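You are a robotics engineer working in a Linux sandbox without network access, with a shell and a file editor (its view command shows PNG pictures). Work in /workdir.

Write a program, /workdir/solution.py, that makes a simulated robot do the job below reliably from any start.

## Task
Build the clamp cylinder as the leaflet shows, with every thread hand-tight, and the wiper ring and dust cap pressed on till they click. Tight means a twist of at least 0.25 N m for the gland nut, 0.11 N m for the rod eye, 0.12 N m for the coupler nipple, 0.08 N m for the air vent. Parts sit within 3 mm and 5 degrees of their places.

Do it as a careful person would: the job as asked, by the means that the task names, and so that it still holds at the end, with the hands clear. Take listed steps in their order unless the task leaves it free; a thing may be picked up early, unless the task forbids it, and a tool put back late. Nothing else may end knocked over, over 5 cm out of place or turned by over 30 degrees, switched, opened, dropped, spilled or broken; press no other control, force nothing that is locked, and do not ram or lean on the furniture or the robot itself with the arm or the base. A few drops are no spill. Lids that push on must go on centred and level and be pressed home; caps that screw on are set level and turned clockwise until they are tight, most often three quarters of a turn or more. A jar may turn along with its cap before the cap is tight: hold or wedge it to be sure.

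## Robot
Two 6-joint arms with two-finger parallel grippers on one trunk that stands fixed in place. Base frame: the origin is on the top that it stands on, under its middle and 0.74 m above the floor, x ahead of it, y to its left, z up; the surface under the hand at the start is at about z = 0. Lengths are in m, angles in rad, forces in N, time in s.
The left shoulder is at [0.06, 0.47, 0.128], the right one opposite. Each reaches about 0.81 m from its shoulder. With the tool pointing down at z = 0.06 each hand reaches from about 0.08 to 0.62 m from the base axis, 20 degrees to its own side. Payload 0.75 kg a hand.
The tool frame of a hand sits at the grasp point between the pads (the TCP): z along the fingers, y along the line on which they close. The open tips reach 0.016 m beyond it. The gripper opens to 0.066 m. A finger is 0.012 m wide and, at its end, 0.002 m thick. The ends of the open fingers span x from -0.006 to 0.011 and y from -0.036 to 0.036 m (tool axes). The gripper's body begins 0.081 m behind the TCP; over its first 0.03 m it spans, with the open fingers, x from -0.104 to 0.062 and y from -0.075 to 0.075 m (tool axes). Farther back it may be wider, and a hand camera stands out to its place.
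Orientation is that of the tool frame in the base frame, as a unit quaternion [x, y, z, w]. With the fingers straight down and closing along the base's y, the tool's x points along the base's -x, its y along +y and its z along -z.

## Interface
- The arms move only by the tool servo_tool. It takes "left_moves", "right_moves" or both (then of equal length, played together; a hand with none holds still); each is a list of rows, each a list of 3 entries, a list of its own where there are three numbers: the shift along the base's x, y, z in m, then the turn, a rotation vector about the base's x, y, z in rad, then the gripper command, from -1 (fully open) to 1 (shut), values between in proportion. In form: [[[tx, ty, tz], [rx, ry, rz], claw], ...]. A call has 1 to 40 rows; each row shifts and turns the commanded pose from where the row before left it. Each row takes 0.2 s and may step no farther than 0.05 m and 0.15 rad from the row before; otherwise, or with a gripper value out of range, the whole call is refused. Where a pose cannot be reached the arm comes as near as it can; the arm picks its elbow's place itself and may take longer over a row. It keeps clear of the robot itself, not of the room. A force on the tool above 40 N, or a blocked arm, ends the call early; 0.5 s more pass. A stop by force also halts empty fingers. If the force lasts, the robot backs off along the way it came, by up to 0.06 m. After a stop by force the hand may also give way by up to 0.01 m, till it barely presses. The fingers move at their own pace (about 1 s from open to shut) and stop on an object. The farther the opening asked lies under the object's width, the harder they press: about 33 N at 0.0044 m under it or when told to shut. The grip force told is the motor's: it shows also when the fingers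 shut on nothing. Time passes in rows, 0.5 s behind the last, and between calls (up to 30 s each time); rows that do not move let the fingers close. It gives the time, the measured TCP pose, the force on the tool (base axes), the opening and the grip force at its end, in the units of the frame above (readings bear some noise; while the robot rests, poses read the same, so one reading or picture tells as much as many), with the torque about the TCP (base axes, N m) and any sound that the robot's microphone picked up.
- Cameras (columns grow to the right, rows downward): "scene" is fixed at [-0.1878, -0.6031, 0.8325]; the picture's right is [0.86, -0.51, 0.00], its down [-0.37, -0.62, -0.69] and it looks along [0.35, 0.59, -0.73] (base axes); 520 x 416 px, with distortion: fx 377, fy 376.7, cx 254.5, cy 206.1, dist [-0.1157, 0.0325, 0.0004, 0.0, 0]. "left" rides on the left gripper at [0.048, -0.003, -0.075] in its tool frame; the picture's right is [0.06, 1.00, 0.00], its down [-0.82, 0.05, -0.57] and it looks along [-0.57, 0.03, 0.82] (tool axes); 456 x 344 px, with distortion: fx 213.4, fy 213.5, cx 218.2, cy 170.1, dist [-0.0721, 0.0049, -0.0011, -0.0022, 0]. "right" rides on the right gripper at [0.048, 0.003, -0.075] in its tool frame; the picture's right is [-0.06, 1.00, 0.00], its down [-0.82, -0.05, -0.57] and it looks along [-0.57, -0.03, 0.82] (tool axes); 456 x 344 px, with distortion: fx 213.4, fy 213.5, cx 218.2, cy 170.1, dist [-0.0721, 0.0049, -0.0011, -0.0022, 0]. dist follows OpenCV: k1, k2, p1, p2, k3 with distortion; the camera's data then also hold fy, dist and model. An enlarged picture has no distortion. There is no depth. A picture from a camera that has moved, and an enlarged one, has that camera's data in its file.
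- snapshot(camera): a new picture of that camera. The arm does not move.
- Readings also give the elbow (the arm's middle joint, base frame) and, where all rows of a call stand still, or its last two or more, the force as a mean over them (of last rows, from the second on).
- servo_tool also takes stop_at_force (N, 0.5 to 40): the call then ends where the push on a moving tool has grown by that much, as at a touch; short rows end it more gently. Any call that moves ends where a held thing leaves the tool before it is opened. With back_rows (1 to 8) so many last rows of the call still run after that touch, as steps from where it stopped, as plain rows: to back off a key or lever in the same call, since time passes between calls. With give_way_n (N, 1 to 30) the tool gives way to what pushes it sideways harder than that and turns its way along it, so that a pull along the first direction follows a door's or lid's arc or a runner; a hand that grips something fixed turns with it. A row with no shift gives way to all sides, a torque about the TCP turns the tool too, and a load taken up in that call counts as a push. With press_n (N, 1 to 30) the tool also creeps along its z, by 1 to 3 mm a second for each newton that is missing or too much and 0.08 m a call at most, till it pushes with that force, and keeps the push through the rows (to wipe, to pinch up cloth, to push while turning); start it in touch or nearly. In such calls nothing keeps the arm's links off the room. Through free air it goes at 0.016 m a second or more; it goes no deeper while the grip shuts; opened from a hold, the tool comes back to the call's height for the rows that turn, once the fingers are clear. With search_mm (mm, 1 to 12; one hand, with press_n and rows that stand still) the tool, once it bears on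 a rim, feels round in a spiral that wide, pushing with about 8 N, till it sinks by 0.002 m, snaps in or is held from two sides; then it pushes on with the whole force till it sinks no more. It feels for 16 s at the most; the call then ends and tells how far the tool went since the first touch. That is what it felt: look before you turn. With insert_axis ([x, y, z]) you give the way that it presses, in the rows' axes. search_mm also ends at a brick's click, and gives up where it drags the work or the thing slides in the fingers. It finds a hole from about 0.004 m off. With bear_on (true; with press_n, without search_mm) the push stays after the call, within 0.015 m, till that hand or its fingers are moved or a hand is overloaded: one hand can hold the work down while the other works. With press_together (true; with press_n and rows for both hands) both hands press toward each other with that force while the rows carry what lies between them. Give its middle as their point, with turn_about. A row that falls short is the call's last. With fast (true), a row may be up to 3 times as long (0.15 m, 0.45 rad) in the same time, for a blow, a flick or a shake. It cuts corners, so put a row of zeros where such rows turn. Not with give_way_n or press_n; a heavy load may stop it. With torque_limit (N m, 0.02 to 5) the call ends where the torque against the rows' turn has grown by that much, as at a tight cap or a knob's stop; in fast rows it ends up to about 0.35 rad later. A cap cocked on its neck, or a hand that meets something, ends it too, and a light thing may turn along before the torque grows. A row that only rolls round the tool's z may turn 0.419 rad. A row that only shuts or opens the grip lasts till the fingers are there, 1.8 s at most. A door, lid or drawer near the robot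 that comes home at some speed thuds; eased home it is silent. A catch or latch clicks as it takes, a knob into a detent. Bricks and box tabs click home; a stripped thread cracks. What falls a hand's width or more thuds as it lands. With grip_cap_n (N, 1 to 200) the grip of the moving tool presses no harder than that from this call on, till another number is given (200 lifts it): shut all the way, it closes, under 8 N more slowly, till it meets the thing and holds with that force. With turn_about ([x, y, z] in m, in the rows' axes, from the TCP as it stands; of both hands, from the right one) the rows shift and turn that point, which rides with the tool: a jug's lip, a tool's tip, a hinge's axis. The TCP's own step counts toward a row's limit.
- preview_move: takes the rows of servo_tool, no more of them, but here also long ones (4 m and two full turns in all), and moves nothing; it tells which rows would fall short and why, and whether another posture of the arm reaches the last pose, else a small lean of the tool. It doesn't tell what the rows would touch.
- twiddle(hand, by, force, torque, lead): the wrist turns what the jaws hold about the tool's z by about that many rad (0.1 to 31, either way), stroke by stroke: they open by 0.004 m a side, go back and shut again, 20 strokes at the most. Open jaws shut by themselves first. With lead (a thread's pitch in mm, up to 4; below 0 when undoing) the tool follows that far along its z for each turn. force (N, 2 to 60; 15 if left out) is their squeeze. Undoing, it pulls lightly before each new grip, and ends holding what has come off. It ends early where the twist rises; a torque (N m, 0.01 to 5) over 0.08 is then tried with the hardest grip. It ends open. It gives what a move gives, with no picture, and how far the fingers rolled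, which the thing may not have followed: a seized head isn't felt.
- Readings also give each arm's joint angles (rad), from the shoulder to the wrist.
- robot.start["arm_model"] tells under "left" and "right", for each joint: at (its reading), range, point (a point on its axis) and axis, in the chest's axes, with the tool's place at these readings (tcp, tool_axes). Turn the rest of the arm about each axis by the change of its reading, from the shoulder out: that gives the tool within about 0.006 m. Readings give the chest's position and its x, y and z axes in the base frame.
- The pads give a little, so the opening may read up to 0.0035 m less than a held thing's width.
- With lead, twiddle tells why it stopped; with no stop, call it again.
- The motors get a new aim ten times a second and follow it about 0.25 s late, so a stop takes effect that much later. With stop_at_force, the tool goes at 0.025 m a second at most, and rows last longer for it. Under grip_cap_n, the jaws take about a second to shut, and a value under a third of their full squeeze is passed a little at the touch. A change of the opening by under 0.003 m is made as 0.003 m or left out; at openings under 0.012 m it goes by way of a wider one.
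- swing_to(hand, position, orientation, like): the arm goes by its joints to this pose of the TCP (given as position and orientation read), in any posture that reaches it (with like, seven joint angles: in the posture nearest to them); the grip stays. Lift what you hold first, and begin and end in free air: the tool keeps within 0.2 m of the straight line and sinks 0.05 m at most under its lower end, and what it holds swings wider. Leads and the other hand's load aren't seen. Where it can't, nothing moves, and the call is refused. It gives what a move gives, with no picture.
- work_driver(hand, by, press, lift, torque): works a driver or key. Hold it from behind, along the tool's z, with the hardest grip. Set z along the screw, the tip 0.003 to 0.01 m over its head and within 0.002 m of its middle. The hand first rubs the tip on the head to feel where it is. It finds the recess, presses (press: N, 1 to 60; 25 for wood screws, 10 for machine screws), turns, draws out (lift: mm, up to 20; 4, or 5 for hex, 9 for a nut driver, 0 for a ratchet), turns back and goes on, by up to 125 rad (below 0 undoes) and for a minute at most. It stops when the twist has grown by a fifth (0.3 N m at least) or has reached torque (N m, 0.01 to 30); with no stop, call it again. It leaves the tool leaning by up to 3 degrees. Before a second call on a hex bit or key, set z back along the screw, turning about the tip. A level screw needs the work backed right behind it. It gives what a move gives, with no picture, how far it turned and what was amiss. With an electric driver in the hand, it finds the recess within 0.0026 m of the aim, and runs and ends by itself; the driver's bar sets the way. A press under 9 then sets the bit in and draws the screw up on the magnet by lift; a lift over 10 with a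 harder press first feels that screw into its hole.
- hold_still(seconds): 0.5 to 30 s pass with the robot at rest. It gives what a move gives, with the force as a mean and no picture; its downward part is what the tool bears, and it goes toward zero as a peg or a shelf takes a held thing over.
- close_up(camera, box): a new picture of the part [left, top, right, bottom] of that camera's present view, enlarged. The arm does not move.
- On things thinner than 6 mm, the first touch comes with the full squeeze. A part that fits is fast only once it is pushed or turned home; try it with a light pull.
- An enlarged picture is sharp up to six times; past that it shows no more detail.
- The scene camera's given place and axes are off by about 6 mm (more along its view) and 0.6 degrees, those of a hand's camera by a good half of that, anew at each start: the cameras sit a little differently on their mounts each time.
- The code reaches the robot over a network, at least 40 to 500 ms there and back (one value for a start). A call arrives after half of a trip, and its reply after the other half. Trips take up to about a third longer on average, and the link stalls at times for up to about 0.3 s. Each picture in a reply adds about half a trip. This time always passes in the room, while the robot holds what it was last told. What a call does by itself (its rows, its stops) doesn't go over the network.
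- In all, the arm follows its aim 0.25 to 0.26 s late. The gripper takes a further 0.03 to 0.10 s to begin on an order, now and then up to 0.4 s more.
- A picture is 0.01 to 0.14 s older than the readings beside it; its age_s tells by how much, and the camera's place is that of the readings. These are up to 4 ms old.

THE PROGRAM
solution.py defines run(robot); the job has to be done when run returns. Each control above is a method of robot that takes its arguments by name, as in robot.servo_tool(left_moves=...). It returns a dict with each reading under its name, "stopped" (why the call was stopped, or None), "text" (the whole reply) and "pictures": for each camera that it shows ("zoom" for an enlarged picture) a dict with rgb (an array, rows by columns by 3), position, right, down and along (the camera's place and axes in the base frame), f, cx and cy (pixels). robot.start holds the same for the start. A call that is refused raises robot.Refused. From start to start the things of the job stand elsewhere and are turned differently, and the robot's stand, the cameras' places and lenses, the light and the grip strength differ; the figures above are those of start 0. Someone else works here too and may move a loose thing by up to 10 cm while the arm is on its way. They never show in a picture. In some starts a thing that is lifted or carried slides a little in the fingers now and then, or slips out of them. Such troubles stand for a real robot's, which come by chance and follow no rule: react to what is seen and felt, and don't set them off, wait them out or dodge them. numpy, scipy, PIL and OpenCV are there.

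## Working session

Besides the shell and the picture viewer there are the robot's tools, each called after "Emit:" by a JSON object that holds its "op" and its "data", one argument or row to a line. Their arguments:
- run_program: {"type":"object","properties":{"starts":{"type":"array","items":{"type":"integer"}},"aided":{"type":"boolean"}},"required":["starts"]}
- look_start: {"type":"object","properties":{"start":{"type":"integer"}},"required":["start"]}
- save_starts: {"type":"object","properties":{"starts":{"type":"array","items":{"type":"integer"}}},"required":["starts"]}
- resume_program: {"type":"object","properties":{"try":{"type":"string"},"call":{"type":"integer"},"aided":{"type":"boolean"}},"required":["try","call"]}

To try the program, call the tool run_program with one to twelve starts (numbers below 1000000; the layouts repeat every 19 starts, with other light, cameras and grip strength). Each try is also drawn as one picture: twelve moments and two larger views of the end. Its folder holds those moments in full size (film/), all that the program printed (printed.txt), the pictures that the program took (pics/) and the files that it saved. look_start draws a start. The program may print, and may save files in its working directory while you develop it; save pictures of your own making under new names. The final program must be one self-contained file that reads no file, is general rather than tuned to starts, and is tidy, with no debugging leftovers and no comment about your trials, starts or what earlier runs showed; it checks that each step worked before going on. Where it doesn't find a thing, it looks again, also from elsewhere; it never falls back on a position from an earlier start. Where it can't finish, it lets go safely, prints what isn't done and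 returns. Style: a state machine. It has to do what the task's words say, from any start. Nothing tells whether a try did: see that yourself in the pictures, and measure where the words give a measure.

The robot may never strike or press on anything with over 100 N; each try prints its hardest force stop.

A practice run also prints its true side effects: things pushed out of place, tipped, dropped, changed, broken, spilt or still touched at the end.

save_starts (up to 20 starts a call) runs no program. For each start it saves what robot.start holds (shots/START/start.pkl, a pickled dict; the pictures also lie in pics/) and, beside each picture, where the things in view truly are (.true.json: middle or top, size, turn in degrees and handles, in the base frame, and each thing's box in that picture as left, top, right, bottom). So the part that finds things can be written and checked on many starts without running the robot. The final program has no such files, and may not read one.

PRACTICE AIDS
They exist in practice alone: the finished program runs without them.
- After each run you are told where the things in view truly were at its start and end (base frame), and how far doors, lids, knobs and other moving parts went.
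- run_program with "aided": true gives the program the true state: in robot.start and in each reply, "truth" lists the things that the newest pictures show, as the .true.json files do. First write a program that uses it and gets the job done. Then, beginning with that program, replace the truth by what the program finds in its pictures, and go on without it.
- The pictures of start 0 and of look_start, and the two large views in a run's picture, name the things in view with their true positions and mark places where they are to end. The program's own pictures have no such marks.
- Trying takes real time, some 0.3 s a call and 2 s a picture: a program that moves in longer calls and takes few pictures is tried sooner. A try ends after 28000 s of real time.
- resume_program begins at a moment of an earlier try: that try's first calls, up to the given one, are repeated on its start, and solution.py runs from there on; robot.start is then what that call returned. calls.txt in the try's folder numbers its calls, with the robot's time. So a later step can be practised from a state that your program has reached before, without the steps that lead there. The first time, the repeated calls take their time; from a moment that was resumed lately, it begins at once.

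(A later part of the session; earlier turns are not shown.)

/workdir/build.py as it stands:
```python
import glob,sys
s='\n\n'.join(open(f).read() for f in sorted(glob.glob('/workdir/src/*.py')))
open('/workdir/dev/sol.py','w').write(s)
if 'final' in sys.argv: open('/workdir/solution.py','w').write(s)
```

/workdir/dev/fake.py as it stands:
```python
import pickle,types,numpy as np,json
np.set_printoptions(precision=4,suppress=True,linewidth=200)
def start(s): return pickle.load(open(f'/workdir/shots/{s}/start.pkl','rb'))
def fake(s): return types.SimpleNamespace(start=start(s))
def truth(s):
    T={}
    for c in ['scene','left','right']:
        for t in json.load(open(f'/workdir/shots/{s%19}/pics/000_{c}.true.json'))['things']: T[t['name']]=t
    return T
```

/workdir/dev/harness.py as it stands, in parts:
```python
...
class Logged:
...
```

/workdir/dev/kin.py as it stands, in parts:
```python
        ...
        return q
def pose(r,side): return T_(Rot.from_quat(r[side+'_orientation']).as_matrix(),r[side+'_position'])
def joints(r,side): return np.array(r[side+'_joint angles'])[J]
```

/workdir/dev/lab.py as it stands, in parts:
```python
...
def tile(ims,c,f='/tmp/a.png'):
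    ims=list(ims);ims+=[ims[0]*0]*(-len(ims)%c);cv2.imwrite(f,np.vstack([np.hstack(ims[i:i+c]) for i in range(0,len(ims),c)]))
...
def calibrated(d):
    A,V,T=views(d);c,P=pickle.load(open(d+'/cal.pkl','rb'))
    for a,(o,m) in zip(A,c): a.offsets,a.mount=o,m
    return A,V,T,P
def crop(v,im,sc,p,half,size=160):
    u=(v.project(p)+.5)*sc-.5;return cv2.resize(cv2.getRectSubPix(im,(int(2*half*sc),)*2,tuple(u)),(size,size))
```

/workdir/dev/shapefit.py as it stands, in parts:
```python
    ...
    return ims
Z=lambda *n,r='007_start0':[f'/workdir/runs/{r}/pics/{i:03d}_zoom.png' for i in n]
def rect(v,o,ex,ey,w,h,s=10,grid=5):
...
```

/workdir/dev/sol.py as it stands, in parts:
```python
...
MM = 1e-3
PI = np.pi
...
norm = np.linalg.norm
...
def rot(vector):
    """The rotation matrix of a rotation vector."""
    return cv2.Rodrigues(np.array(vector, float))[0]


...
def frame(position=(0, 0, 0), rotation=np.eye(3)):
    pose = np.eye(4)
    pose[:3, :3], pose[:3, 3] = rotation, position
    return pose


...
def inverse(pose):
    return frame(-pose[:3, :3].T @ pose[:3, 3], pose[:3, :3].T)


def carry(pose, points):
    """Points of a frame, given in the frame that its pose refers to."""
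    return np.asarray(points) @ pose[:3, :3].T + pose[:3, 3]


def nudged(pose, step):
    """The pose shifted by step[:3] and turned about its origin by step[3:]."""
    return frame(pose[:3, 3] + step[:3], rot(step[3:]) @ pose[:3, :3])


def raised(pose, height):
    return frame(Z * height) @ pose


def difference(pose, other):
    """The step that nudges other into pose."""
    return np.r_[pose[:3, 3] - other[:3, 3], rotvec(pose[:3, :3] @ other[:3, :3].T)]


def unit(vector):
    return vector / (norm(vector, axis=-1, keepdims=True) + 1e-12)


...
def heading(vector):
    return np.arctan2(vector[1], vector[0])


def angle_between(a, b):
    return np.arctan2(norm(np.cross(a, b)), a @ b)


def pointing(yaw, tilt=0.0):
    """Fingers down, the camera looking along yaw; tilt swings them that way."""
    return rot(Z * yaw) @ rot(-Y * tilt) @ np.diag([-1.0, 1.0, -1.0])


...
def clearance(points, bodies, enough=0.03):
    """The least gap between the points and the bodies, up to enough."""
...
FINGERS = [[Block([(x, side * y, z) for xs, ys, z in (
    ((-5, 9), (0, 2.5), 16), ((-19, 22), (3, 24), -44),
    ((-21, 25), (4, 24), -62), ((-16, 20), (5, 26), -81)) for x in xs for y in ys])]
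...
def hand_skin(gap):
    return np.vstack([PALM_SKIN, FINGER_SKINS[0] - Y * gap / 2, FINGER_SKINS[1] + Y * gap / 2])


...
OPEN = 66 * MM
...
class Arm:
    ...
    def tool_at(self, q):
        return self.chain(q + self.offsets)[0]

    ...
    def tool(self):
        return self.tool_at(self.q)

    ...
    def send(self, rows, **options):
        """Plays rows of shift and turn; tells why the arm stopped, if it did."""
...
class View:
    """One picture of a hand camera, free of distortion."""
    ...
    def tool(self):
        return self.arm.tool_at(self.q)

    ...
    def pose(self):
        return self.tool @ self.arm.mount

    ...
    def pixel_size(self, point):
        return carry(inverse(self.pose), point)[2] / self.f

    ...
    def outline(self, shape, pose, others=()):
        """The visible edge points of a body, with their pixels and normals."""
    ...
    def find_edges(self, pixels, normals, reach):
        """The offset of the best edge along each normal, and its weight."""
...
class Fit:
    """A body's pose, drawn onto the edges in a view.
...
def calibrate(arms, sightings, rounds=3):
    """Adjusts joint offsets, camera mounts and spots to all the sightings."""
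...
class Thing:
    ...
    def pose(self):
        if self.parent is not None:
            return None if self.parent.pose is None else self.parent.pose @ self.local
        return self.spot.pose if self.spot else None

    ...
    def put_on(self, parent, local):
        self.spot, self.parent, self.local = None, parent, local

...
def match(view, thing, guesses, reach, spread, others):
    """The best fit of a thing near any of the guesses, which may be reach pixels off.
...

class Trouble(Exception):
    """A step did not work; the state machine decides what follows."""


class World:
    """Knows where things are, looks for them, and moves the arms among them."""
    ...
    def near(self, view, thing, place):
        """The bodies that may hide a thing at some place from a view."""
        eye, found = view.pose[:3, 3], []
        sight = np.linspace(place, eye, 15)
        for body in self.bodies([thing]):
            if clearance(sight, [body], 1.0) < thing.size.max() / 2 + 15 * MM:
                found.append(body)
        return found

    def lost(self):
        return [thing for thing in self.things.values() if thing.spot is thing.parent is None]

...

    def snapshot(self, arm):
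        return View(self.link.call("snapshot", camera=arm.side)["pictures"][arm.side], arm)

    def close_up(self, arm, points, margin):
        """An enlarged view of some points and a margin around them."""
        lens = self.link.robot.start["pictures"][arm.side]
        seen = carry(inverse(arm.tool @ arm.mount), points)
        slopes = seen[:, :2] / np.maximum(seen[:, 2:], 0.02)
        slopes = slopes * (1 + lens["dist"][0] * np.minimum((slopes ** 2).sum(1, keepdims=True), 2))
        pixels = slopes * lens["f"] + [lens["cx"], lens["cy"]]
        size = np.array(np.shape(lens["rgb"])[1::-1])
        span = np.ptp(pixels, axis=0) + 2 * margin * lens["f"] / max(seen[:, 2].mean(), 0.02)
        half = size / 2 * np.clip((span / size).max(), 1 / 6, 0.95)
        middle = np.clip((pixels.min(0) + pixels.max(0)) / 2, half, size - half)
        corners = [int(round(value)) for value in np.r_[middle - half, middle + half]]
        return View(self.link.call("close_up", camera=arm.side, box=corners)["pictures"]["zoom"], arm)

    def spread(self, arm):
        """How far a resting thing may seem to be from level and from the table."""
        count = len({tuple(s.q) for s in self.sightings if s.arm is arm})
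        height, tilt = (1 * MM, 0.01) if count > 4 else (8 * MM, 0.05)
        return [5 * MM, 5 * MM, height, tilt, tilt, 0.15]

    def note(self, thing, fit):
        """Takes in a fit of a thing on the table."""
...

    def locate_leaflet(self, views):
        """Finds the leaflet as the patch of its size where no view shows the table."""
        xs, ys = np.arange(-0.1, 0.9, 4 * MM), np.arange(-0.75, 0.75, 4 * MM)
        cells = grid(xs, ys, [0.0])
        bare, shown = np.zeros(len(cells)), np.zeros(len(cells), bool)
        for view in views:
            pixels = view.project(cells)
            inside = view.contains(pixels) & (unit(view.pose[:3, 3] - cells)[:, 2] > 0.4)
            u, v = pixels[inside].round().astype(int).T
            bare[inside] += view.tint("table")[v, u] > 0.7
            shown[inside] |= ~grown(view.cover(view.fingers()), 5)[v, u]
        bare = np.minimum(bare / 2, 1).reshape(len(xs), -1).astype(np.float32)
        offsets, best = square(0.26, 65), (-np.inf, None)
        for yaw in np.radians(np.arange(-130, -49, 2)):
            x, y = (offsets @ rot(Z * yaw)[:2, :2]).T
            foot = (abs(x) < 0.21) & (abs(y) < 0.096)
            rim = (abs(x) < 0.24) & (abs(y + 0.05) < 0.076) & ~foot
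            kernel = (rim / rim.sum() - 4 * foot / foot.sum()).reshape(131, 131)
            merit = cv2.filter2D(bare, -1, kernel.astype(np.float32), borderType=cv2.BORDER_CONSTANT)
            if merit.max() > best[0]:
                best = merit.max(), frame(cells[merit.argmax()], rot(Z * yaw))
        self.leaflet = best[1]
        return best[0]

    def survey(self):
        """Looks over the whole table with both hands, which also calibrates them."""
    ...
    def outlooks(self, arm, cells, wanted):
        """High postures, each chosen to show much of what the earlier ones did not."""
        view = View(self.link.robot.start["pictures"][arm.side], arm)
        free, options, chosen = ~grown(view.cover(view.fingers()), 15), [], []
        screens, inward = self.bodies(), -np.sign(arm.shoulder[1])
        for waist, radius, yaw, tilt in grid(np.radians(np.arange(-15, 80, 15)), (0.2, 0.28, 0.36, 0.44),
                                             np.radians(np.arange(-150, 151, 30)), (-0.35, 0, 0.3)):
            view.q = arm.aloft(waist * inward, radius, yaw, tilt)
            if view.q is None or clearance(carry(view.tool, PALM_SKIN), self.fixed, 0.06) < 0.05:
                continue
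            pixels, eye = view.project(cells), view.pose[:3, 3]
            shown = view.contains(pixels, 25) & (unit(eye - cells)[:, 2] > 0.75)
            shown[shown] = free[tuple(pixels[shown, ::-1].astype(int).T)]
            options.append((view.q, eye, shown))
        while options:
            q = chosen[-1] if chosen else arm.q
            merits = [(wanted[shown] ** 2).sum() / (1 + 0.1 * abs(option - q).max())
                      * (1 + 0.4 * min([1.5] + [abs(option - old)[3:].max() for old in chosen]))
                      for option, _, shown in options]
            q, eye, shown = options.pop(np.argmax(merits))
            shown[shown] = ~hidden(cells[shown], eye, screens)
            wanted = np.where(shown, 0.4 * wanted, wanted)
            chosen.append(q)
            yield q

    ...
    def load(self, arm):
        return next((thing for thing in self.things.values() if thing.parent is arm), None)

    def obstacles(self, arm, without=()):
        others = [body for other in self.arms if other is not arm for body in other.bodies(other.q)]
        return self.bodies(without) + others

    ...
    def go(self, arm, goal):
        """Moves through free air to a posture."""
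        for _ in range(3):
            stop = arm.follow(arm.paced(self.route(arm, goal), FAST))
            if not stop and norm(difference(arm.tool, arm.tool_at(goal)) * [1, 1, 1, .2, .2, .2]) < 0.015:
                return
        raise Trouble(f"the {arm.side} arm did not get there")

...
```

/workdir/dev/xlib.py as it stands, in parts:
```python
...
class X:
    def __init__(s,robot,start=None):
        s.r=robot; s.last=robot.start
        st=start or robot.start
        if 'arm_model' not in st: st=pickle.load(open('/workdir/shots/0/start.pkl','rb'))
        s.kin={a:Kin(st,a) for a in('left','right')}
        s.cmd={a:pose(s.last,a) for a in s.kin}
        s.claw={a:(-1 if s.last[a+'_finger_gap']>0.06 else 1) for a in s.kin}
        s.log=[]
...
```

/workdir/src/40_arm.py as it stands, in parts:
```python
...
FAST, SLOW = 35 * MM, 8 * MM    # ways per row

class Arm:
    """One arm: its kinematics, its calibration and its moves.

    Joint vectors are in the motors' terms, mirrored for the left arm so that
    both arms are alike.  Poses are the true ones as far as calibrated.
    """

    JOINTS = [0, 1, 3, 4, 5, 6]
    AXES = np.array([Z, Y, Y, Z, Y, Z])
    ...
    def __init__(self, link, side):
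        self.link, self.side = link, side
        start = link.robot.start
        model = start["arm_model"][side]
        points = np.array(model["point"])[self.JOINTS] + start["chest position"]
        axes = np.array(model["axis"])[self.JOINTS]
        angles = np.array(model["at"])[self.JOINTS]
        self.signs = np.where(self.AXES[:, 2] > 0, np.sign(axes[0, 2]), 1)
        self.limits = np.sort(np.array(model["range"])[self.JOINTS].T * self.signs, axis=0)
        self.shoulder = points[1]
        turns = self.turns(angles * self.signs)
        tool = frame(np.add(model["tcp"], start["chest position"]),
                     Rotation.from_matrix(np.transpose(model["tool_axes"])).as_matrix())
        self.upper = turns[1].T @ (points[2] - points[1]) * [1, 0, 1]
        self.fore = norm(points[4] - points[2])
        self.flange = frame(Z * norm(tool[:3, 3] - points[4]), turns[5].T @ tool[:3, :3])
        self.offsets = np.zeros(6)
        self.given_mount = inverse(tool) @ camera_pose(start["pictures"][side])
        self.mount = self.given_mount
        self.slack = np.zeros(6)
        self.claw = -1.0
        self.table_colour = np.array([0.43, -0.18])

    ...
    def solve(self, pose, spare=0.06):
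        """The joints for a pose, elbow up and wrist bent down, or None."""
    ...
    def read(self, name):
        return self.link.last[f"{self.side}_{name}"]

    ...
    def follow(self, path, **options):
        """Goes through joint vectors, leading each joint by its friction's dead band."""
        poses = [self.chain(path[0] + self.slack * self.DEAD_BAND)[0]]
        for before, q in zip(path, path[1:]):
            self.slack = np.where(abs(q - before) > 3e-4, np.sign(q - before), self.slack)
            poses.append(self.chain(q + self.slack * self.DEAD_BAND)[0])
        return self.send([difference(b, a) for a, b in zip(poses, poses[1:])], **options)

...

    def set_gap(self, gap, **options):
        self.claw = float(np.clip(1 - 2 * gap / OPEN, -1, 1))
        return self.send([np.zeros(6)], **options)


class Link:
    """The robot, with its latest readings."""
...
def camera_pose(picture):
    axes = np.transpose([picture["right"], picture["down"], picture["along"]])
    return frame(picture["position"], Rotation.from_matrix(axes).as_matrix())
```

View /tmp/a.png

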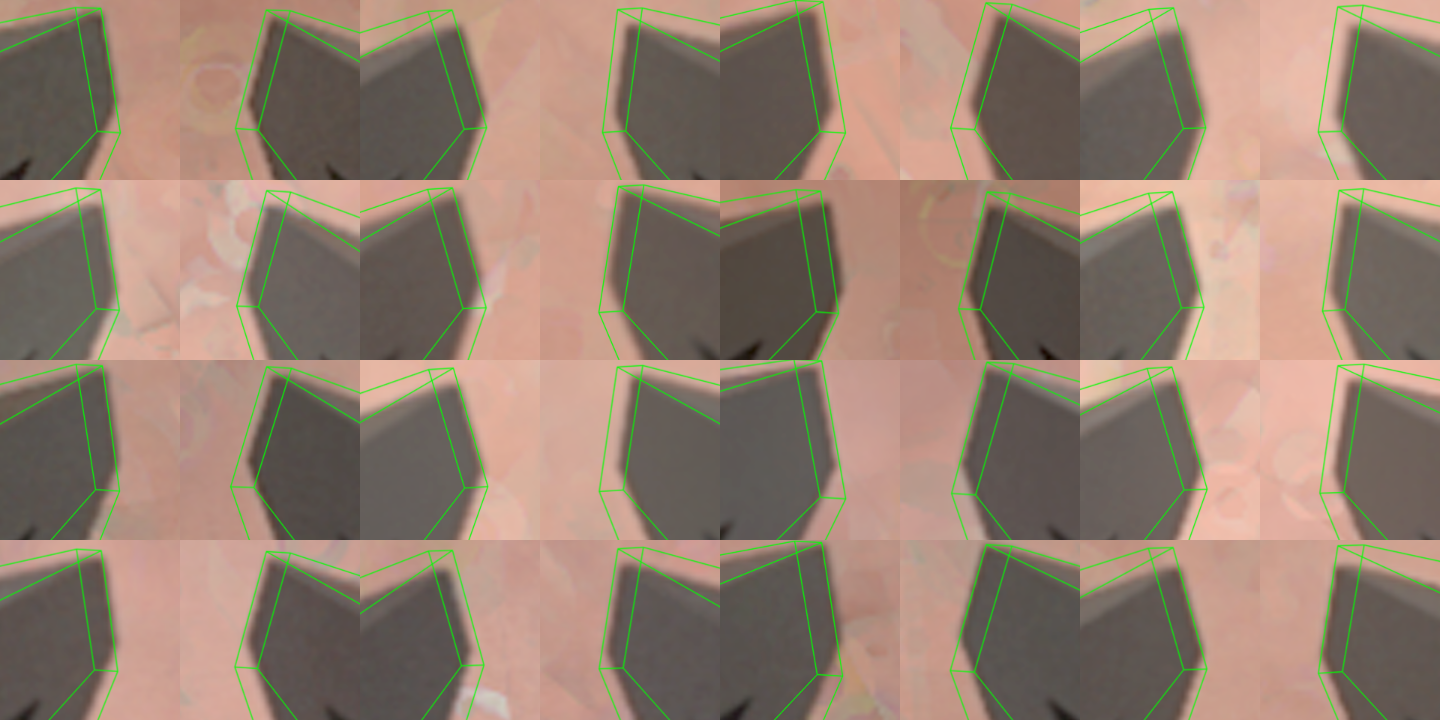

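```bash
cd /workdir/dev && cat > t6.py <<'E'
from lab import *
from scipy.optimize import least_squares
D=[]
for d in sorted(glob.glob('../runs/01[123]_*')):
    A,V,T,P=calibrated(d)
    for a in A:
        vs=[v for v in V if v.arm is a and not v.zoom]
        v=vs[0];med=np.median([u.rgb for u in vs],axis=0).astype(np.uint8)
        v.tones=cv2.GaussianBlur(np.sqrt(med.astype(np.float32)/255),(0,0),.8);v.rgb=med;D.append(v)
def lines(g):
    xa,xb,z,xa2,ya2,xb2,yb2=g
    A=np.array([xa,0,z]);B=np.array([xb,0,z]);return [(A,B),(A,np.array([xa2,ya2,-4])),(B,np.array([xb2,yb2,-4]))]
def pts(g,gap):
    P=[];Dd=[]
    for s in(-1,1):
        for a,b in lines(g):
            t=np.linspace(.15,.85,8)[:,None];P.append((a+t*(b-a)+[0,gap/2*1e3,0])*[1,s,1]*MM);Dd.append(np.tile((b-a)*[1,s,1],(8,1)))
    return np.vstack(P),unit(np.vstack(Dd))
def proj(v,M,P):
    c=carry(inverse(M),P);return c[:,:2]/c[:,2:]*v.f+v.middle
g=np.array([-4,7,16,-8,3,12,1.]);S=np.zeros((len(D),6))
for reach in(8,6,4,3,2,2):
    E=[]
    for v,s in zip(D,S):
        M=nudged(v.arm.mount,s);P,Dd=pts(g,v.gap);u=proj(v,M,P);n=unit((proj(v,M,P+Dd*1e-4)-u)@[[0,1],[-1,0]])
        o,w=v.find_edges(u,n,reach);E.append((u+n*o[:,None],n,w))
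    def res(x):
        r=[]
        for v,s,(G,n,w) in zip(D,x[7:].reshape(-1,6),E):
            r+=[w*((proj(v,nudged(v.arm.mount,s),pts(x[:7],v.gap)[0])-G)*n).sum(1)/.3,s/[1e-3,1e-3,2e-3,.003,.003,.001]]
        return np.r_[np.concatenate(r),(x[4]-3)/.5,(x[6]-1.2)/.5]
    r=least_squares(res,np.r_[g,S.ravel()],loss='soft_l1',x_scale='jac');g=r.x[:7];S=r.x[7:].reshape(-1,6)
    print(g.round(2),np.median(abs(r.fun)).round(2))
print((S*1e3).round(1));print('mean',(S.mean(0)*1e3).round(2),'rel given',np.mean([difference(nudged(v.arm.mount,s),v.arm.given_mount) for v,s in zip(D,S)],0)*1e3,np.std([difference(nudged(v.arm.mount,s),v.arm.given_mount) for v,s in zip(D,S)],0)*1e3)
ims=[]
for v,s in list(zip(D,S))[:8]:
    sc=6;im=cv2.resize(v.rgb[:,:,::-1].copy(),None,fx=sc,fy=sc,interpolation=cv2.INTER_CUBIC);im=(255*(im/255.)**.6).astype(np.uint8)
    for u in proj(v,nudged(v.arm.mount,s),pts(g,v.gap)[0]): cv2.circle(im,tuple(((u+.5)*sc-.5).round().astype(int)),3,(0,255,0),-1)
    for k in(-1,1): ims.append(crop(v,im,sc,carry(v.tool,[0.002,k*.036,.004]),36,180))
tile(ims,8)
E
python3 t6.py
```

```text
[-1.99  9.3  16.05 -7.29  0.99 11.9   2.39] 0.49
[-1.76  9.2  15.48 -6.02  0.5  11.8   1.94] 0.34
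[-1.76  9.16 15.55 -5.67  0.31 12.    1.42] 0.28
[-1.77  9.15 15.54 -5.48  0.21 12.07  1.24] 0.27
[-1.77  9.13 15.53 -5.63  0.29 12.08  1.2 ] 0.26
[-1.77  9.13 15.53 -5.66  0.31 12.07  1.2 ] 0.26
[[-0.5  0.3  0.2  6.8  0.2 -1.1]
 [ 0.6 -0.9  0.3 -1.1  0.   0.2]
 [-1.1 -0.2  2.1  0.6 -1.1 -0.2]
 [ 0.5 -1.2  1.1 -3.4 -0.8  0.5]
 [ 0.5 -0.3  0.  -1.  -0.4  0.1]
 [-0.5 -1.  -0.5 -6.2  0.4  0.7]
 [ 0.7 -0.4 -1.2  2.3  0.5 -0.3]
 [ 0.4 -0.5 -0.1 -1.5 -0.   0.2]
 [-0.6  0.1  0.2  6.6 -0.4 -0.4]
 [-0.4 -1.7  1.4 -9.1 -0.9  0.8]
 [-0.5  0.1  0.2  0.   1.7 -0.6]
 [ 0.1 -0.6  0.7  0.5  0.6  0.1]
 [-0.4  0.  -0.2  3.2  0.1 -0.2]
 [ 0.1 -0.1  1.4 -3.6 -1.1  0.4]
 [-0.5 -0.1 -1.4  0.2  0.3  0.2]
 [ 1.3 -0.2 -0.6 -1.   0.4  0.2]
 [-0.2 -0.2 -1.5 -0.9  0.   0.1]
 [ 0.6 -0.4 -1.5 -0.8  0.1  0.1]]
mean [ 0.01 -0.41  0.02 -0.45 -0.03  0.03] rel given [-0.9403  0.392   0.7128  0.9761  0.387   0.0769] [2.8246 1.5513 3.9573 4.6536 3.0525 0.6968]
```

View /tmp/a.png

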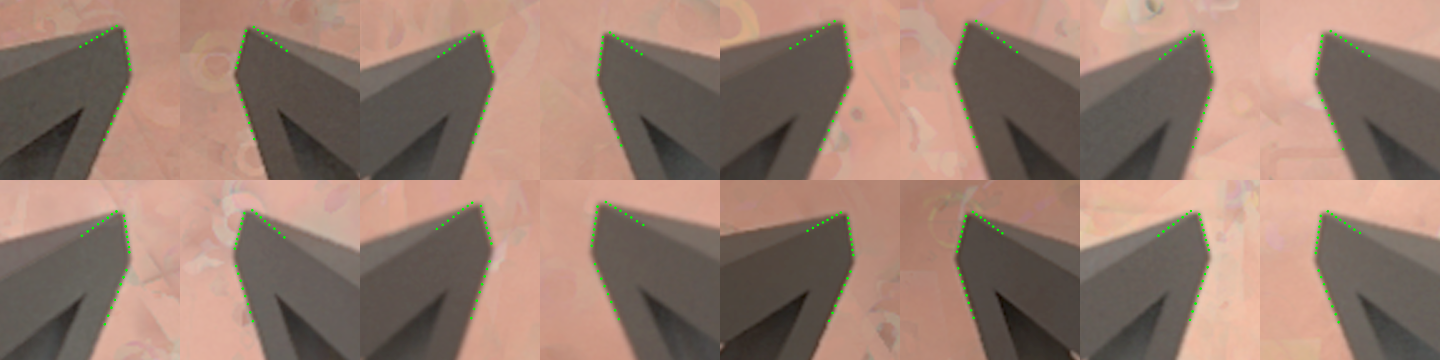

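```bash
cd /workdir/dev && python3 - <<'E'
s=open('t6.py').read()
s=s.replace("xa,xb,z,xa2,ya2,xb2,yb2=g","xa,xb,z,xa2,ya2,xb2,yb2,t0,t1,dy=g")
s=s.replace("return [(A,B),(A,np.array([xa2,ya2,-4])),(B,np.array([xb2,yb2,-4]))]","return [(A,B),(A+[0,t0,0],np.array([xa2,t1,-4])),(B,np.array([xb2,yb2,-4]))]")
s=s.replace("g=np.array([-4,7,16,-8,3,12,1.])","g=np.array([-1.8,9.1,15.6,-5.7,.7,12,1.,1.5,7,0])").replace("x[7:]","x[10:]").replace("x[:7]","x[:10]").replace("(x[4]-3)/.5","(x[4]-.7)/.5,(x[3]+5.7)/.1,x[9]").replace("(8,6,4,3,2,2)","(5,3,2,2,1.5)")
open('t6.py','w').write(s)
E
python3 t6.py; python3 -c "
from fake import *
m=start(0)['arm_model']['right'];p=np.array(m['point']);a=np.array(m['axis']);d=np.array(m['tcp'])-p[6];print(d-a[6]*(d@a[6]),np.array(m['tool_axes'])@a[6])"
```

```text
[ 3.82  8.94 15.35 -5.67  0.7  11.87  1.57 -6.97  8.47  0.  ] 0.46
[ 6.33  9.01 15.89 -5.68  0.7  11.94  1.42 -9.85  8.13  0.  ] 0.47
[-0.58  8.95 15.8  -5.68  0.7  11.85  1.43 -1.2   7.92  0.  ] 0.33
[-0.11  8.97 15.6  -5.68  0.7  11.81  1.4  -2.88  8.2   0.  ] 0.3
[-0.95  9.09 15.57 -5.7   0.7  12.2   1.01 -1.39  8.36  0.  ] 0.28
[[-0.5  0.7  0.3 10.1  0.1 -0.8]
 [ 0.6 -1.   0.3 -1.6  0.   0.4]
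 [-1.  -0.   2.1  2.1 -0.6 -0.4]
 [ 0.5 -1.3  1.1 -3.6 -0.4  0.5]
 [ 0.5 -0.2  0.1 -0.3  0.2  0.1]
 [-0.5 -1.1 -0.5 -7.4  0.1  0.6]
 [ 0.7 -0.1 -1.1  4.8  0.  -0.4]
 [ 0.3 -0.6 -0.1 -1.9  0.1  0.2]
 [-0.7  0.1  0.3  6.2 -0.5 -0.4]
 [-0.4 -1.7  1.4 -9.1 -0.8  0.8]
 [-0.5  0.4  0.2  2.2  1.7 -0.6]
 [ 0.2 -0.6  0.7  0.5  0.2  0.1]
 [-0.3  0.5 -0.2  7.9 -0.6 -0.4]
 [ 0.1 -0.2  1.5 -4.3 -1.5  0.4]
 [-0.6 -0.1 -1.4  0.1  1.5  0.1]
 [ 1.3 -0.3 -0.6 -2.1  0.7  0.3]
 [-0.2 -0.1 -1.5  0.7 -0.2 -0.1]
 [ 0.6 -0.5 -1.4 -1.2 -0.1  0.2]]
mean [ 0.01 -0.33  0.06  0.18 -0.01  0.03] rel given [-0.9462  0.4633  0.7543  1.6106  0.4006  0.0696] [2.8268 1.6441 3.9443 5.4837 2.9906 0.7257]
[0. 0. 0.] [0.0008 0.     1.0001]
```

View /tmp/a.png

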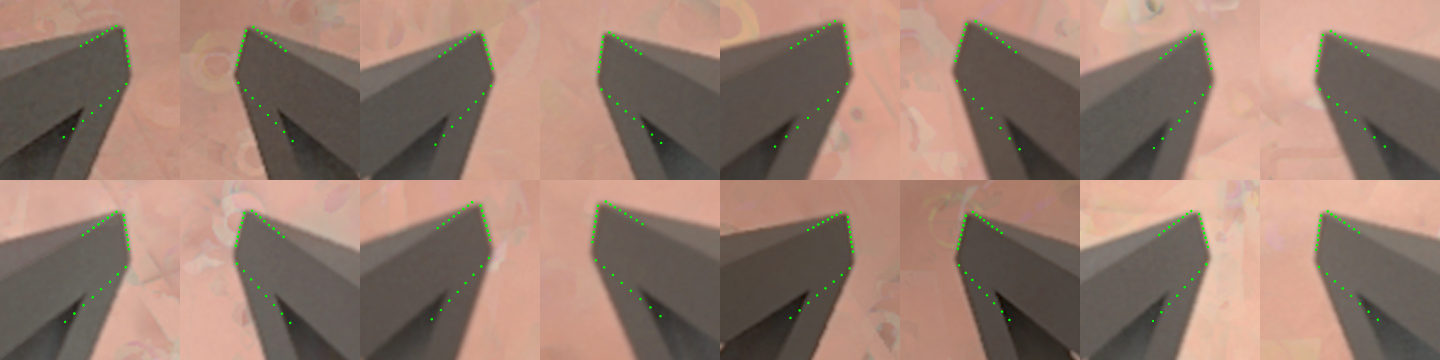

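```bash
cd /workdir/dev && python3 - <<'E'
s=open('t6.py').read()
s=s.replace("return [(A,B),(A+[0,t0,0],np.array([xa2,t1,-4])),(B,np.array([xb2,yb2,-4]))]","return [(A,B),(A,np.array([xa2,ya2,-4])),(B+[0,t0,0],np.array([xb2,t1,-4]))]")
s=s.replace("(x[3]+5.7)/.1,x[9]","(x[5]-12)/.1,(x[7]-1.5)/.3,x[9]").replace("(5,3,2,2,1.5)","(3,2,2,1.5,1.5)").replace("1.5,7,0])","1.5,6,0])")
open('t6.py','w').write(s)
E
python3 t6.py
```

```text
[-1.89  8.11 15.56 -6.91  0.92 12.01  1.2   1.06  8.43 -0.  ] 0.3
[-2.06  7.76 15.32 -6.91  0.81 12.04  1.2   1.48  8.84 -0.  ] 0.21
[-2.1   7.76 15.25 -6.93  0.81 12.04  1.2   1.45  8.64 -0.  ] 0.2
[-2.09  7.77 15.26 -6.86  0.78 12.04  1.2   1.45  8.73  0.  ] 0.2
[-2.11  7.74 15.24 -6.86  0.77 12.05  1.2   1.45  8.58 -0.  ] 0.2
[[-0.9 -0.  -0.1  4.1 -0.4 -2.2]
 [ 0.2 -0.7 -0.   0.4 -0.1 -0.1]
 [-1.5 -0.3  1.8 -0.4 -0.   0.1]
 [ 0.2 -1.2  0.9 -3.3  0.   1.8]
 [ 0.1 -0.3 -0.3 -1.3 -0.   0.1]
 [-0.6 -0.7 -0.7 -5.  -0.5  2.8]
 [ 0.4 -0.5 -1.5  1.6 -0.5 -0.4]
 [ 0.1 -0.5 -0.3 -1.4 -0.5  0.7]
 [-1.  -0.  -0.1  5.7 -0.3 -0.7]
 [-0.7 -1.3  1.1 -6.9 -0.6  4.1]
 [-0.8 -0.1 -0.1 -3.2 -0.3  0.5]
 [-0.3 -0.4  0.4  2.1 -0.8 -0.3]
 [-0.6 -0.3 -0.5  0.8  0.4 -0.2]
 [-0.3 -0.1  1.1 -4.5 -0.1  1.3]
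 [-0.7 -0.3 -1.7 -1.7 -0.5  0.8]
 [ 0.9 -0.1 -0.9 -0.2 -0.   0.3]
 [-0.5 -0.2 -1.8 -0.8  0.1  0. ]
 [ 0.2 -0.3 -1.9  0.9  0.7 -0.2]]
mean [-0.32 -0.41 -0.27 -0.72 -0.19  0.48] rel given [-1.2763  0.3895  0.4249  0.7041  0.2246  0.5188] [2.8197 1.4983 3.9503 4.1855 3.0022 1.4285]
```

View /tmp/a.png

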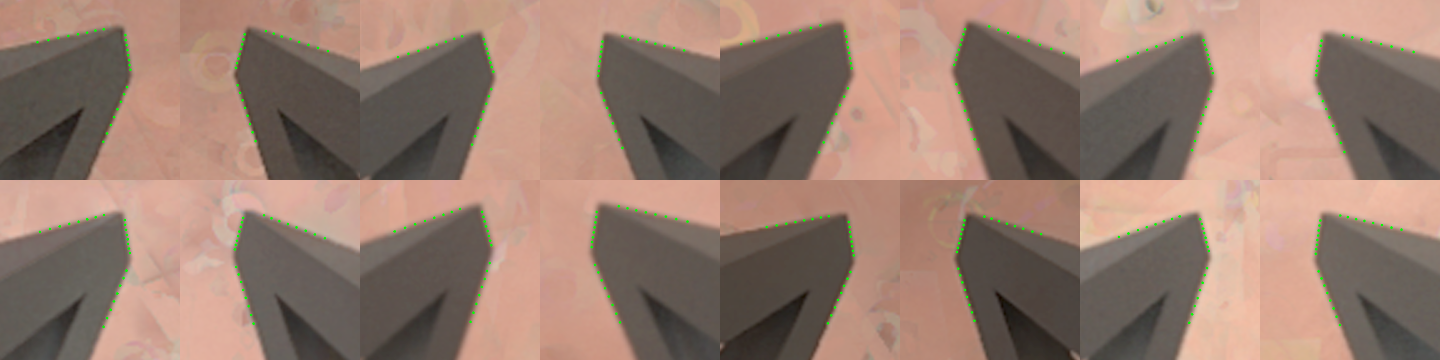

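```bash
cd /workdir && python3 - <<'E'
import re
def sub(f,a,b):
    s=open(f).read(); assert a in s,(f,a); open(f,'w').write(s.replace(a,b))
sub('src/30_shapes.py',"((-5, 9), (0, 2.5), 16), ((-19, 22), (3, 24), -44),","((-2.7, 8.6), (0, 2.2), 15.8), ((-18, 22), (2, 24), -44),")
sub('src/40_arm.py',"start = link.robot.start\n","start = link.last\n")
sub('src/40_arm.py',"""        self.given_mount = inverse(tool) @ camera_pose(start["pictures"][side])""","""        self.lens = start["pictures"][side]
        self.given_mount = inverse(tool) @ camera_pose(self.lens)""")
sub('src/65_world.py',"""lens = self.link.robot.start["pictures"][arm.side]""","lens = arm.lens")
sub('src/65_world.py',"""View(self.link.robot.start["pictures"][arm.side], arm)""","View(arm.lens, arm)")
sub('src/65_world.py','''class Trouble(Exception):
    """A step did not work; the state machine decides what follows."""


''','')
sub('src/40_arm.py','''class Arm:''','''class Trouble(Exception):
    """A step did not work; the state machine decides what follows."""


class Arm:''')
sub('src/40_arm.py','''    def set_gap(self''','''    def line(self, goal, pace=SLOW, **options):
        """Moves the tool straight to a pose."""
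        start = self.tool
        step = difference(goal, start)
        count = int(max(norm(step[:3]) / pace, norm(step[3:]) / 0.1)) + 1
        path = [self.solve(nudged(start, step * (k + 1) / count), 0) for k in range(count)]
        if any(q is None for q in path):
            raise Trouble(f"out of the {self.side} arm's reach")
        return self.follow([self.q] + path + path[-1:], **options)

    def settle(self, goal, within=0.7 * MM):
        """Corrects the tool's pose until it is near enough to a goal."""
        for _ in range(6):
            miss = difference(goal, self.tool)
            if norm(miss * [1, 1, 0.5, 0.04, 0.04, 0.02]) < within:
                break
            self.line(goal)

    def set_gap(self''')
sub('src/65_world.py','''    def locate_leaflet(''','''    def measure(self, arm, thing):
        """Takes a close look at a thing on the table; tells whether it is still there."""
        view = self.close_up(arm, carry(thing.pose, thing.points), 8 * MM)
        fit = match(view, thing, [thing.pose], 6 * MM / view.pixel_size(thing.middle),
                    self.spread(arm), self.near(view, thing, thing.middle))
        if fit is None or fit.quality < 0.4:
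            return False
        self.note(thing, fit)
        calibrate(self.arms, self.sightings)
        return True

    def locate_leaflet(''')
sub('src/65_world.py','''        eye, found = view.pose[:3, 3], []
        sight = np.linspace(place, eye, 15)
''','''        load = self.load(view.arm)
        found = [load.body] if load not in (None, thing) else []
        sight = np.linspace(place, view.pose[:3, 3], 15)
''')
E
cat >> dev/harness.py <<'E'
def save(w,name,extra=None):
    r=w.link.robot;w.link.robot=None;pickle.dump((r.n,w,extra),open(f'ck_{name}_{r.n}.pkl','wb'));w.link.robot=r
def restore(robot,path):
    import glob
    n,w,extra=pickle.load(open(glob.glob('/workdir/runs/'+path+'*.pkl')[0],'rb'));w.link.robot=Logged(robot);w.link.robot.n=n;w.link.last.update(robot.start);return w
_log=None
def log(*a):
    global _log
    if _log is None: _log=open('dbg.txt','a')
    print(*a,file=_log,flush=True)
def mm(x): return (np.asarray(x)*1e3).round(1)
def shot(view,bodies,name,others=(),sc=1):
    im=cv2.resize(view.rgb[:,:,::-1].copy(),None,fx=sc,fy=sc)
    for sh,P in bodies:
        for u in view.outline(sh,P,others)[1]: cv2.circle(im,tuple(np.round(((u+.5)*sc-.5)*16).astype(int)),16,(0,255,0),-1,cv2.LINE_AA,4)
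    cv2.putText(im,name,(4,14),0,.5,(255,255,0),1);cv2.imwrite(f'v_{name.replace(" ","_")}.png',im)
def spy(sol,draw=True):
    m0=sol.match
    def m(view,thing,guesses,reach,spread,others,*a,**k):
        f=m0(view,thing,guesses,reach,spread,others,*a,**k)
        if view.f>220:
            n=view.arm.link.robot.n
            log('   zoom',n,thing.name,'-' if f is None else f'q{f.quality:.2f} e{f.score:.2f} n{f.count} {mm(sol.carry(f.pose,thing.centre))}',mm(sol.difference(f.pose,guesses[0])) if f and len(guesses)==1 else '')
            if draw and len(guesses)==1: shot(view,[(thing.shape,f.pose if f else guesses[0])],f'{n:04d} {thing.name}',others)
        return f
    sol.match=m
    c0=sol.Link.call
    def c(s,control,**a):
        r=c0(s,control,**a)
        if control not in('snapshot','close_up'):
            side=a.get('hand') or ('left' if 'left_moves' in a else 'right')
            log('  ',s.robot.n,f"t{r['time']:.0f}",control[:5],side[0],len(a.get(side+'_moves',[])),{k:v for k,v in a.items() if 'moves' not in k and k!='hand'} or '',mm(r[side+'_position']),'F',r[side+'_ft_force'],'Tz',r[side+'_ft_torque'][2],'gap',round(r[side+'_finger_gap']*1e3,1),r[side+'_grip_force'],r['stopped'] or '',{k:v for k,v in r.items() if not k.startswith(('left','right','chest')) and k not in('time','text','pictures','stopped','truth')} or '')
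        return r
    sol.Link.call=c
E
python3 build.py; cat > solution.py <<'E'
import sys; sys.path.insert(0,'/workdir/dev')
import sol
from sol import *
from harness import *
def run(robot):
    spy(sol)
    w=World(Logged(robot));w.survey();save(w,'survey')
    print('lost',[str(t) for t in w.lost()],len(w.sightings))
E
```

```text
(no output)
```

Emit:
{"op": "run_program", "data": {
  "starts": [10]
}}

```text
start 10: the program ran to its end; ended at 126 s after 68 calls; force stops 0; side effects: none; picture: runs/015_start10/film.png
truly, at the start (base frame, m): cylinder body middle [0.217, 0.006, 0.056], turned -89.0 degrees; piston rod middle [0.222, 0.146, 0.08], turned 176.0 degrees; stop tube middle [0.087, 0.164, 0.015], turned 129.0 degrees; return spring middle [0.172, 0.371, 0.027], turned 107.0 degrees; guide bush middle [0.299, -0.049, 0.011], turned 89.0 degrees; rod seal middle [0.121, -0.048, 0.004], turned 141.0 degrees; coupler nipple middle [0.096, -0.103, 0.011], turned 107.0 degrees; air vent middle [0.273, -0.387, 0.009], turned 112.0 degrees; dust cap middle [0.317, -0.176, 0.011], turned -98.0 degrees; gland nut middle [0.13, -0.338, 0.02], turned 80.0 degrees; wiper ring middle [0.226, -0.198, 0.006], turned 82.0 degrees; rod eye middle [0.233, -0.125, 0.011], turned -57.0 degrees; leaflet middle [0.453, 0.107, 0.133], turned -95.0 degrees; fitting holder middle [0.1, -0.225, 0.01], turned -90.0 degrees
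truly, at the end (base frame, m): cylinder body middle [0.217, 0.006, 0.056], turned -89.0 degrees; piston rod middle [0.222, 0.146, 0.08], turned 176.0 degrees; stop tube middle [0.087, 0.164, 0.015], turned 129.0 degrees; return spring middle [0.172, 0.371, 0.027], turned 107.0 degrees; guide bush middle [0.299, -0.049, 0.011], turned 89.0 degrees; rod seal middle [0.121, -0.048, 0.004], turned 141.0 degrees; coupler nipple middle [0.096, -0.103, 0.011], turned 107.0 degrees; air vent middle [0.273, -0.387, 0.009], turned 112.0 degrees; dust cap middle [0.317, -0.176, 0.011], turned -98.0 degrees; gland nut middle [0.13, -0.338, 0.02], turned 80.0 degrees; wiper ring middle [0.226, -0.198, 0.006], turned 82.0 degrees; rod eye middle [0.233, -0.125, 0.011], turned -57.0 degrees; fitting holder middle [0.1, -0.225, 0.01], turned -90.0 degrees; leaflet middle [0.453, 0.107, 0.133], turned -95.0 degrees
lost [] 95
```

```bash
cd /workdir && cat > dev/exp.py <<'E'
import sol
from sol import *
from harness import *
GR={"piston rod":(18,90,2.5,200),"stop tube":(26,10,2.5,200),"return spring":(35.4,22,2.5,15),"guide bush":(46,14.5,2.5,200),"rod seal":(30,2,2.5,4),
    "gland nut":(58,8,1,200),"wiper ring":(35,3,2.5,15),"dust cap":(23,9,2.5,10),"cylinder body":(52,85,2.5,200),
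    "air vent":(17,10.5,1,200),"coupler nipple":(22,11.5,1,200),"rod eye":(16,26,1,200)}
def choose(w,arm,poses,rise,gap,without,cost=lambda P:0):
    obs=w.obstacles(arm,without);best=(-9,None)
    for P in poses:
        qs=[arm.solve(raised(P,h)) for h in(0,rise/2,rise)]
        if any(q is None for q in qs): continue
        pts=hand_skin(gap)
        room=min(clearance(carry(arm.tool_at(q),pts),obs) for q in qs)
        m=min(room,.012)+.1*room-.0012*abs(qs[0][5])-.002*abs(qs[0][3])-cost(P)
        if m>best[0]: best=(m,P,room)
    log('  choose room',mm(best[2]),'q',arm.solve(best[1]).round(2))
    return best[1]
def over(P,tips,dx,yaw):
    R=pointing(yaw);return frame(P[:3,3]+Z*(tips+16)*MM-R[:,0]*dx*MM,R)
def stage(arm,G,hs,pace=SLOW,**o):
    for h in hs:
        s=arm.line(raised(G,h*MM),pace,**o);log('     at',h,'miss',mm(difference(arm.tool,raised(G,h*MM))))
        if s: return s
def settle(arm,G,**k):
    for _ in range(6):
        miss=difference(arm.tool,G);log('     settle',mm(miss))
        if norm(miss*[1,1,.5,.04,.04,.02])<k.get('within',.7*MM): break
        arm.line(G)
def pick(w,arm,t,yaws=None,lift=40):
    width,tips,dx,cap=GR[t.name];gap=min(OPEN,(width+20)*MM)
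    rise=max(0.045,t.size[2]-tips*MM+0.012) if t.name!='piston rod' else .085
    if yaws is None: yaws=np.arange(24)*PI/12
    G=choose(w,arm,[over(t.pose,tips,dx,y) for y in yaws],rise,gap,[t]);yaw=heading(-G[:3,0])
    arm.claw=1-2*gap/OPEN
    w.go(arm,arm.solve(raised(G,rise+.015)));stage(arm,G,[rise*1e3])
    assert w.measure(arm,t) if t.spot else True
    G=over(t.pose,tips,dx,yaw);stage(arm,G,[20,8,0]);settle(arm,G,within=1*MM)
    arm.set_gap(0,grip_cap_n=cap);arm.send([np.zeros(6)]*2)
    t.put_on(arm,inverse(arm.tool)@t.pose)
    arm.line(raised(arm.tool,lift*MM))
    held(w,arm,t)
def held(w,arm,t):
    pts=carry(t.pose,t.points);view=w.close_up(arm,pts,5*MM)
    f=Fit(view,t.shape,t.pose,[2*MM,1*MM,2*MM,.03,.08,.08],axes=view.tool[:3,:3],reach=3*MM)
    loc=inverse(view.tool)@f.pose
    log('   held',t,f'e{f.score:.2f} n{f.count}',mm(loc[:3,3]),'axis',mm(loc[:3,2]),'change',mm(difference(loc,t.local)))
    shot(view,[(t.shape,f.pose)],f'{arm.link.robot.n:04d} held {t}')
    if f.score>.3: t.local=loc
def tool_for(t,target,yaw):
    """tool pose that puts the held thing at target (any spin)"""
    R=pointing(yaw);a=R@t.local[:3,2];R=rot(unit(np.cross(a,Z))*angle_between(a,Z))@R
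    return frame(target[:3,3]-R@t.local[:3,3],R)
def hover(w,arm,t,at,rise,yaws=None):
    b=w.things['cylinder body'];tg=lambda:b.pose@frame(np.array(at)*MM)
    if yaws is None: yaws=np.arange(24)*PI/12
    G=choose(w,arm,[tool_for(t,tg(),y) for y in yaws],rise*MM,arm.gap,[x for x in w.things.values() if x is b or x.parent is b]);yaw=heading(-G[:3,0])
    w.go(arm,arm.solve(raised(G,rise*MM+.008)));stage(arm,G,[rise])
    held(w,arm,t);assert w.measure(arm,b)
    return tool_for(t,tg(),yaw)
def release(w,arm,t,up,by=16):
    b=w.things['cylinder body'];t.put_on(b,inverse(b.pose)@t.pose);log('   left at',mm(t.local[:3,3]))
    arm.set_gap(min(OPEN,arm.gap+by*MM));arm.line(raised(arm.tool,up*MM))
def look(w,arm,t,name,m=15):
    v=w.close_up(arm,carry(t.pose,t.points),m*MM);shot(v,[],f'{arm.link.robot.n:04d} {name}');return v
E
cat > solution.py <<'E'
import sys; sys.path.insert(0,'/workdir/dev')
from exp import *
def run(robot):
    spy(sol);w=restore(robot,'015_start10/ck_survey');L,R=w.arms;T=w.things;b=T['cylinder body']
    t=T['piston rod'];pick(w,L,t);save(w,'rod')
    G=hover(w,L,t,(0,0,30),95);settle(L,raised(G,.09));look(w,L,b,'above')
    stage(L,G,[75,40,10,-8],stop_at_force=8);release(w,L,t,85);look(w,L,t,'rod in');save(w,'rodin')
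E
ls runs/015_start10/*.pkl
```

```text
runs/015_start10/ck_survey_68.pkl
runs/015_start10/log.pkl
```

Emit:
{"op": "resume_program", "data": {
  "try": "015_start10",
  "call": 68
}}

```text
start 10: the program ran to its end; ended at 168 s after 29 calls; force stops 0; side effects: none; picture: runs/016_start10/film.png
truly, at the start (base frame, m): cylinder body middle [0.217, 0.006, 0.056], turned -89.0 degrees; piston rod middle [0.222, 0.146, 0.08], turned 176.0 degrees; stop tube middle [0.087, 0.164, 0.015], turned 129.0 degrees; return spring middle [0.172, 0.371, 0.027], turned 107.0 degrees; guide bush middle [0.299, -0.049, 0.011], turned 89.0 degrees; rod seal middle [0.121, -0.048, 0.004], turned 141.0 degrees; coupler nipple middle [0.096, -0.103, 0.011], turned 107.0 degrees; air vent middle [0.273, -0.387, 0.009], turned 112.0 degrees; dust cap middle [0.317, -0.176, 0.011], turned -98.0 degrees; gland nut middle [0.13, -0.338, 0.02], turned 80.0 degrees; wiper ring middle [0.226, -0.198, 0.006], turned 82.0 degrees; rod eye middle [0.233, -0.125, 0.011], turned -57.0 degrees; leaflet middle [0.453, 0.107, 0.133], turned -95.0 degrees; fitting holder middle [0.1, -0.225, 0.01], turned -90.0 degrees
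truly, at the end (base frame, m): cylinder body middle [0.217, 0.006, 0.056], turned -89.0 degrees; piston rod middle [0.217, 0.017, 0.104], turned 162.0 degrees; stop tube middle [0.087, 0.164, 0.015], turned 129.0 degrees; return spring middle [0.172, 0.371, 0.027], turned 107.0 degrees; guide bush middle [0.299, -0.049, 0.011], turned 89.0 degrees; rod seal middle [0.121, -0.048, 0.004], turned 141.0 degrees; coupler nipple middle [0.096, -0.103, 0.011], turned 107.0 degrees; air vent middle [0.273, -0.387, 0.009], turned 112.0 degrees; dust cap middle [0.317, -0.176, 0.011], turned -98.0 degrees; gland nut middle [0.13, -0.338, 0.02], turned 80.0 degrees; wiper ring middle [0.226, -0.198, 0.006], turned 82.0 degrees; rod eye middle [0.233, -0.125, 0.011], turned -57.0 degrees; leaflet middle [0.453, 0.107, 0.133], turned -95.0 degrees; fitting holder middle [0.1, -0.225, 0.01], turned -90.0 degrees
```

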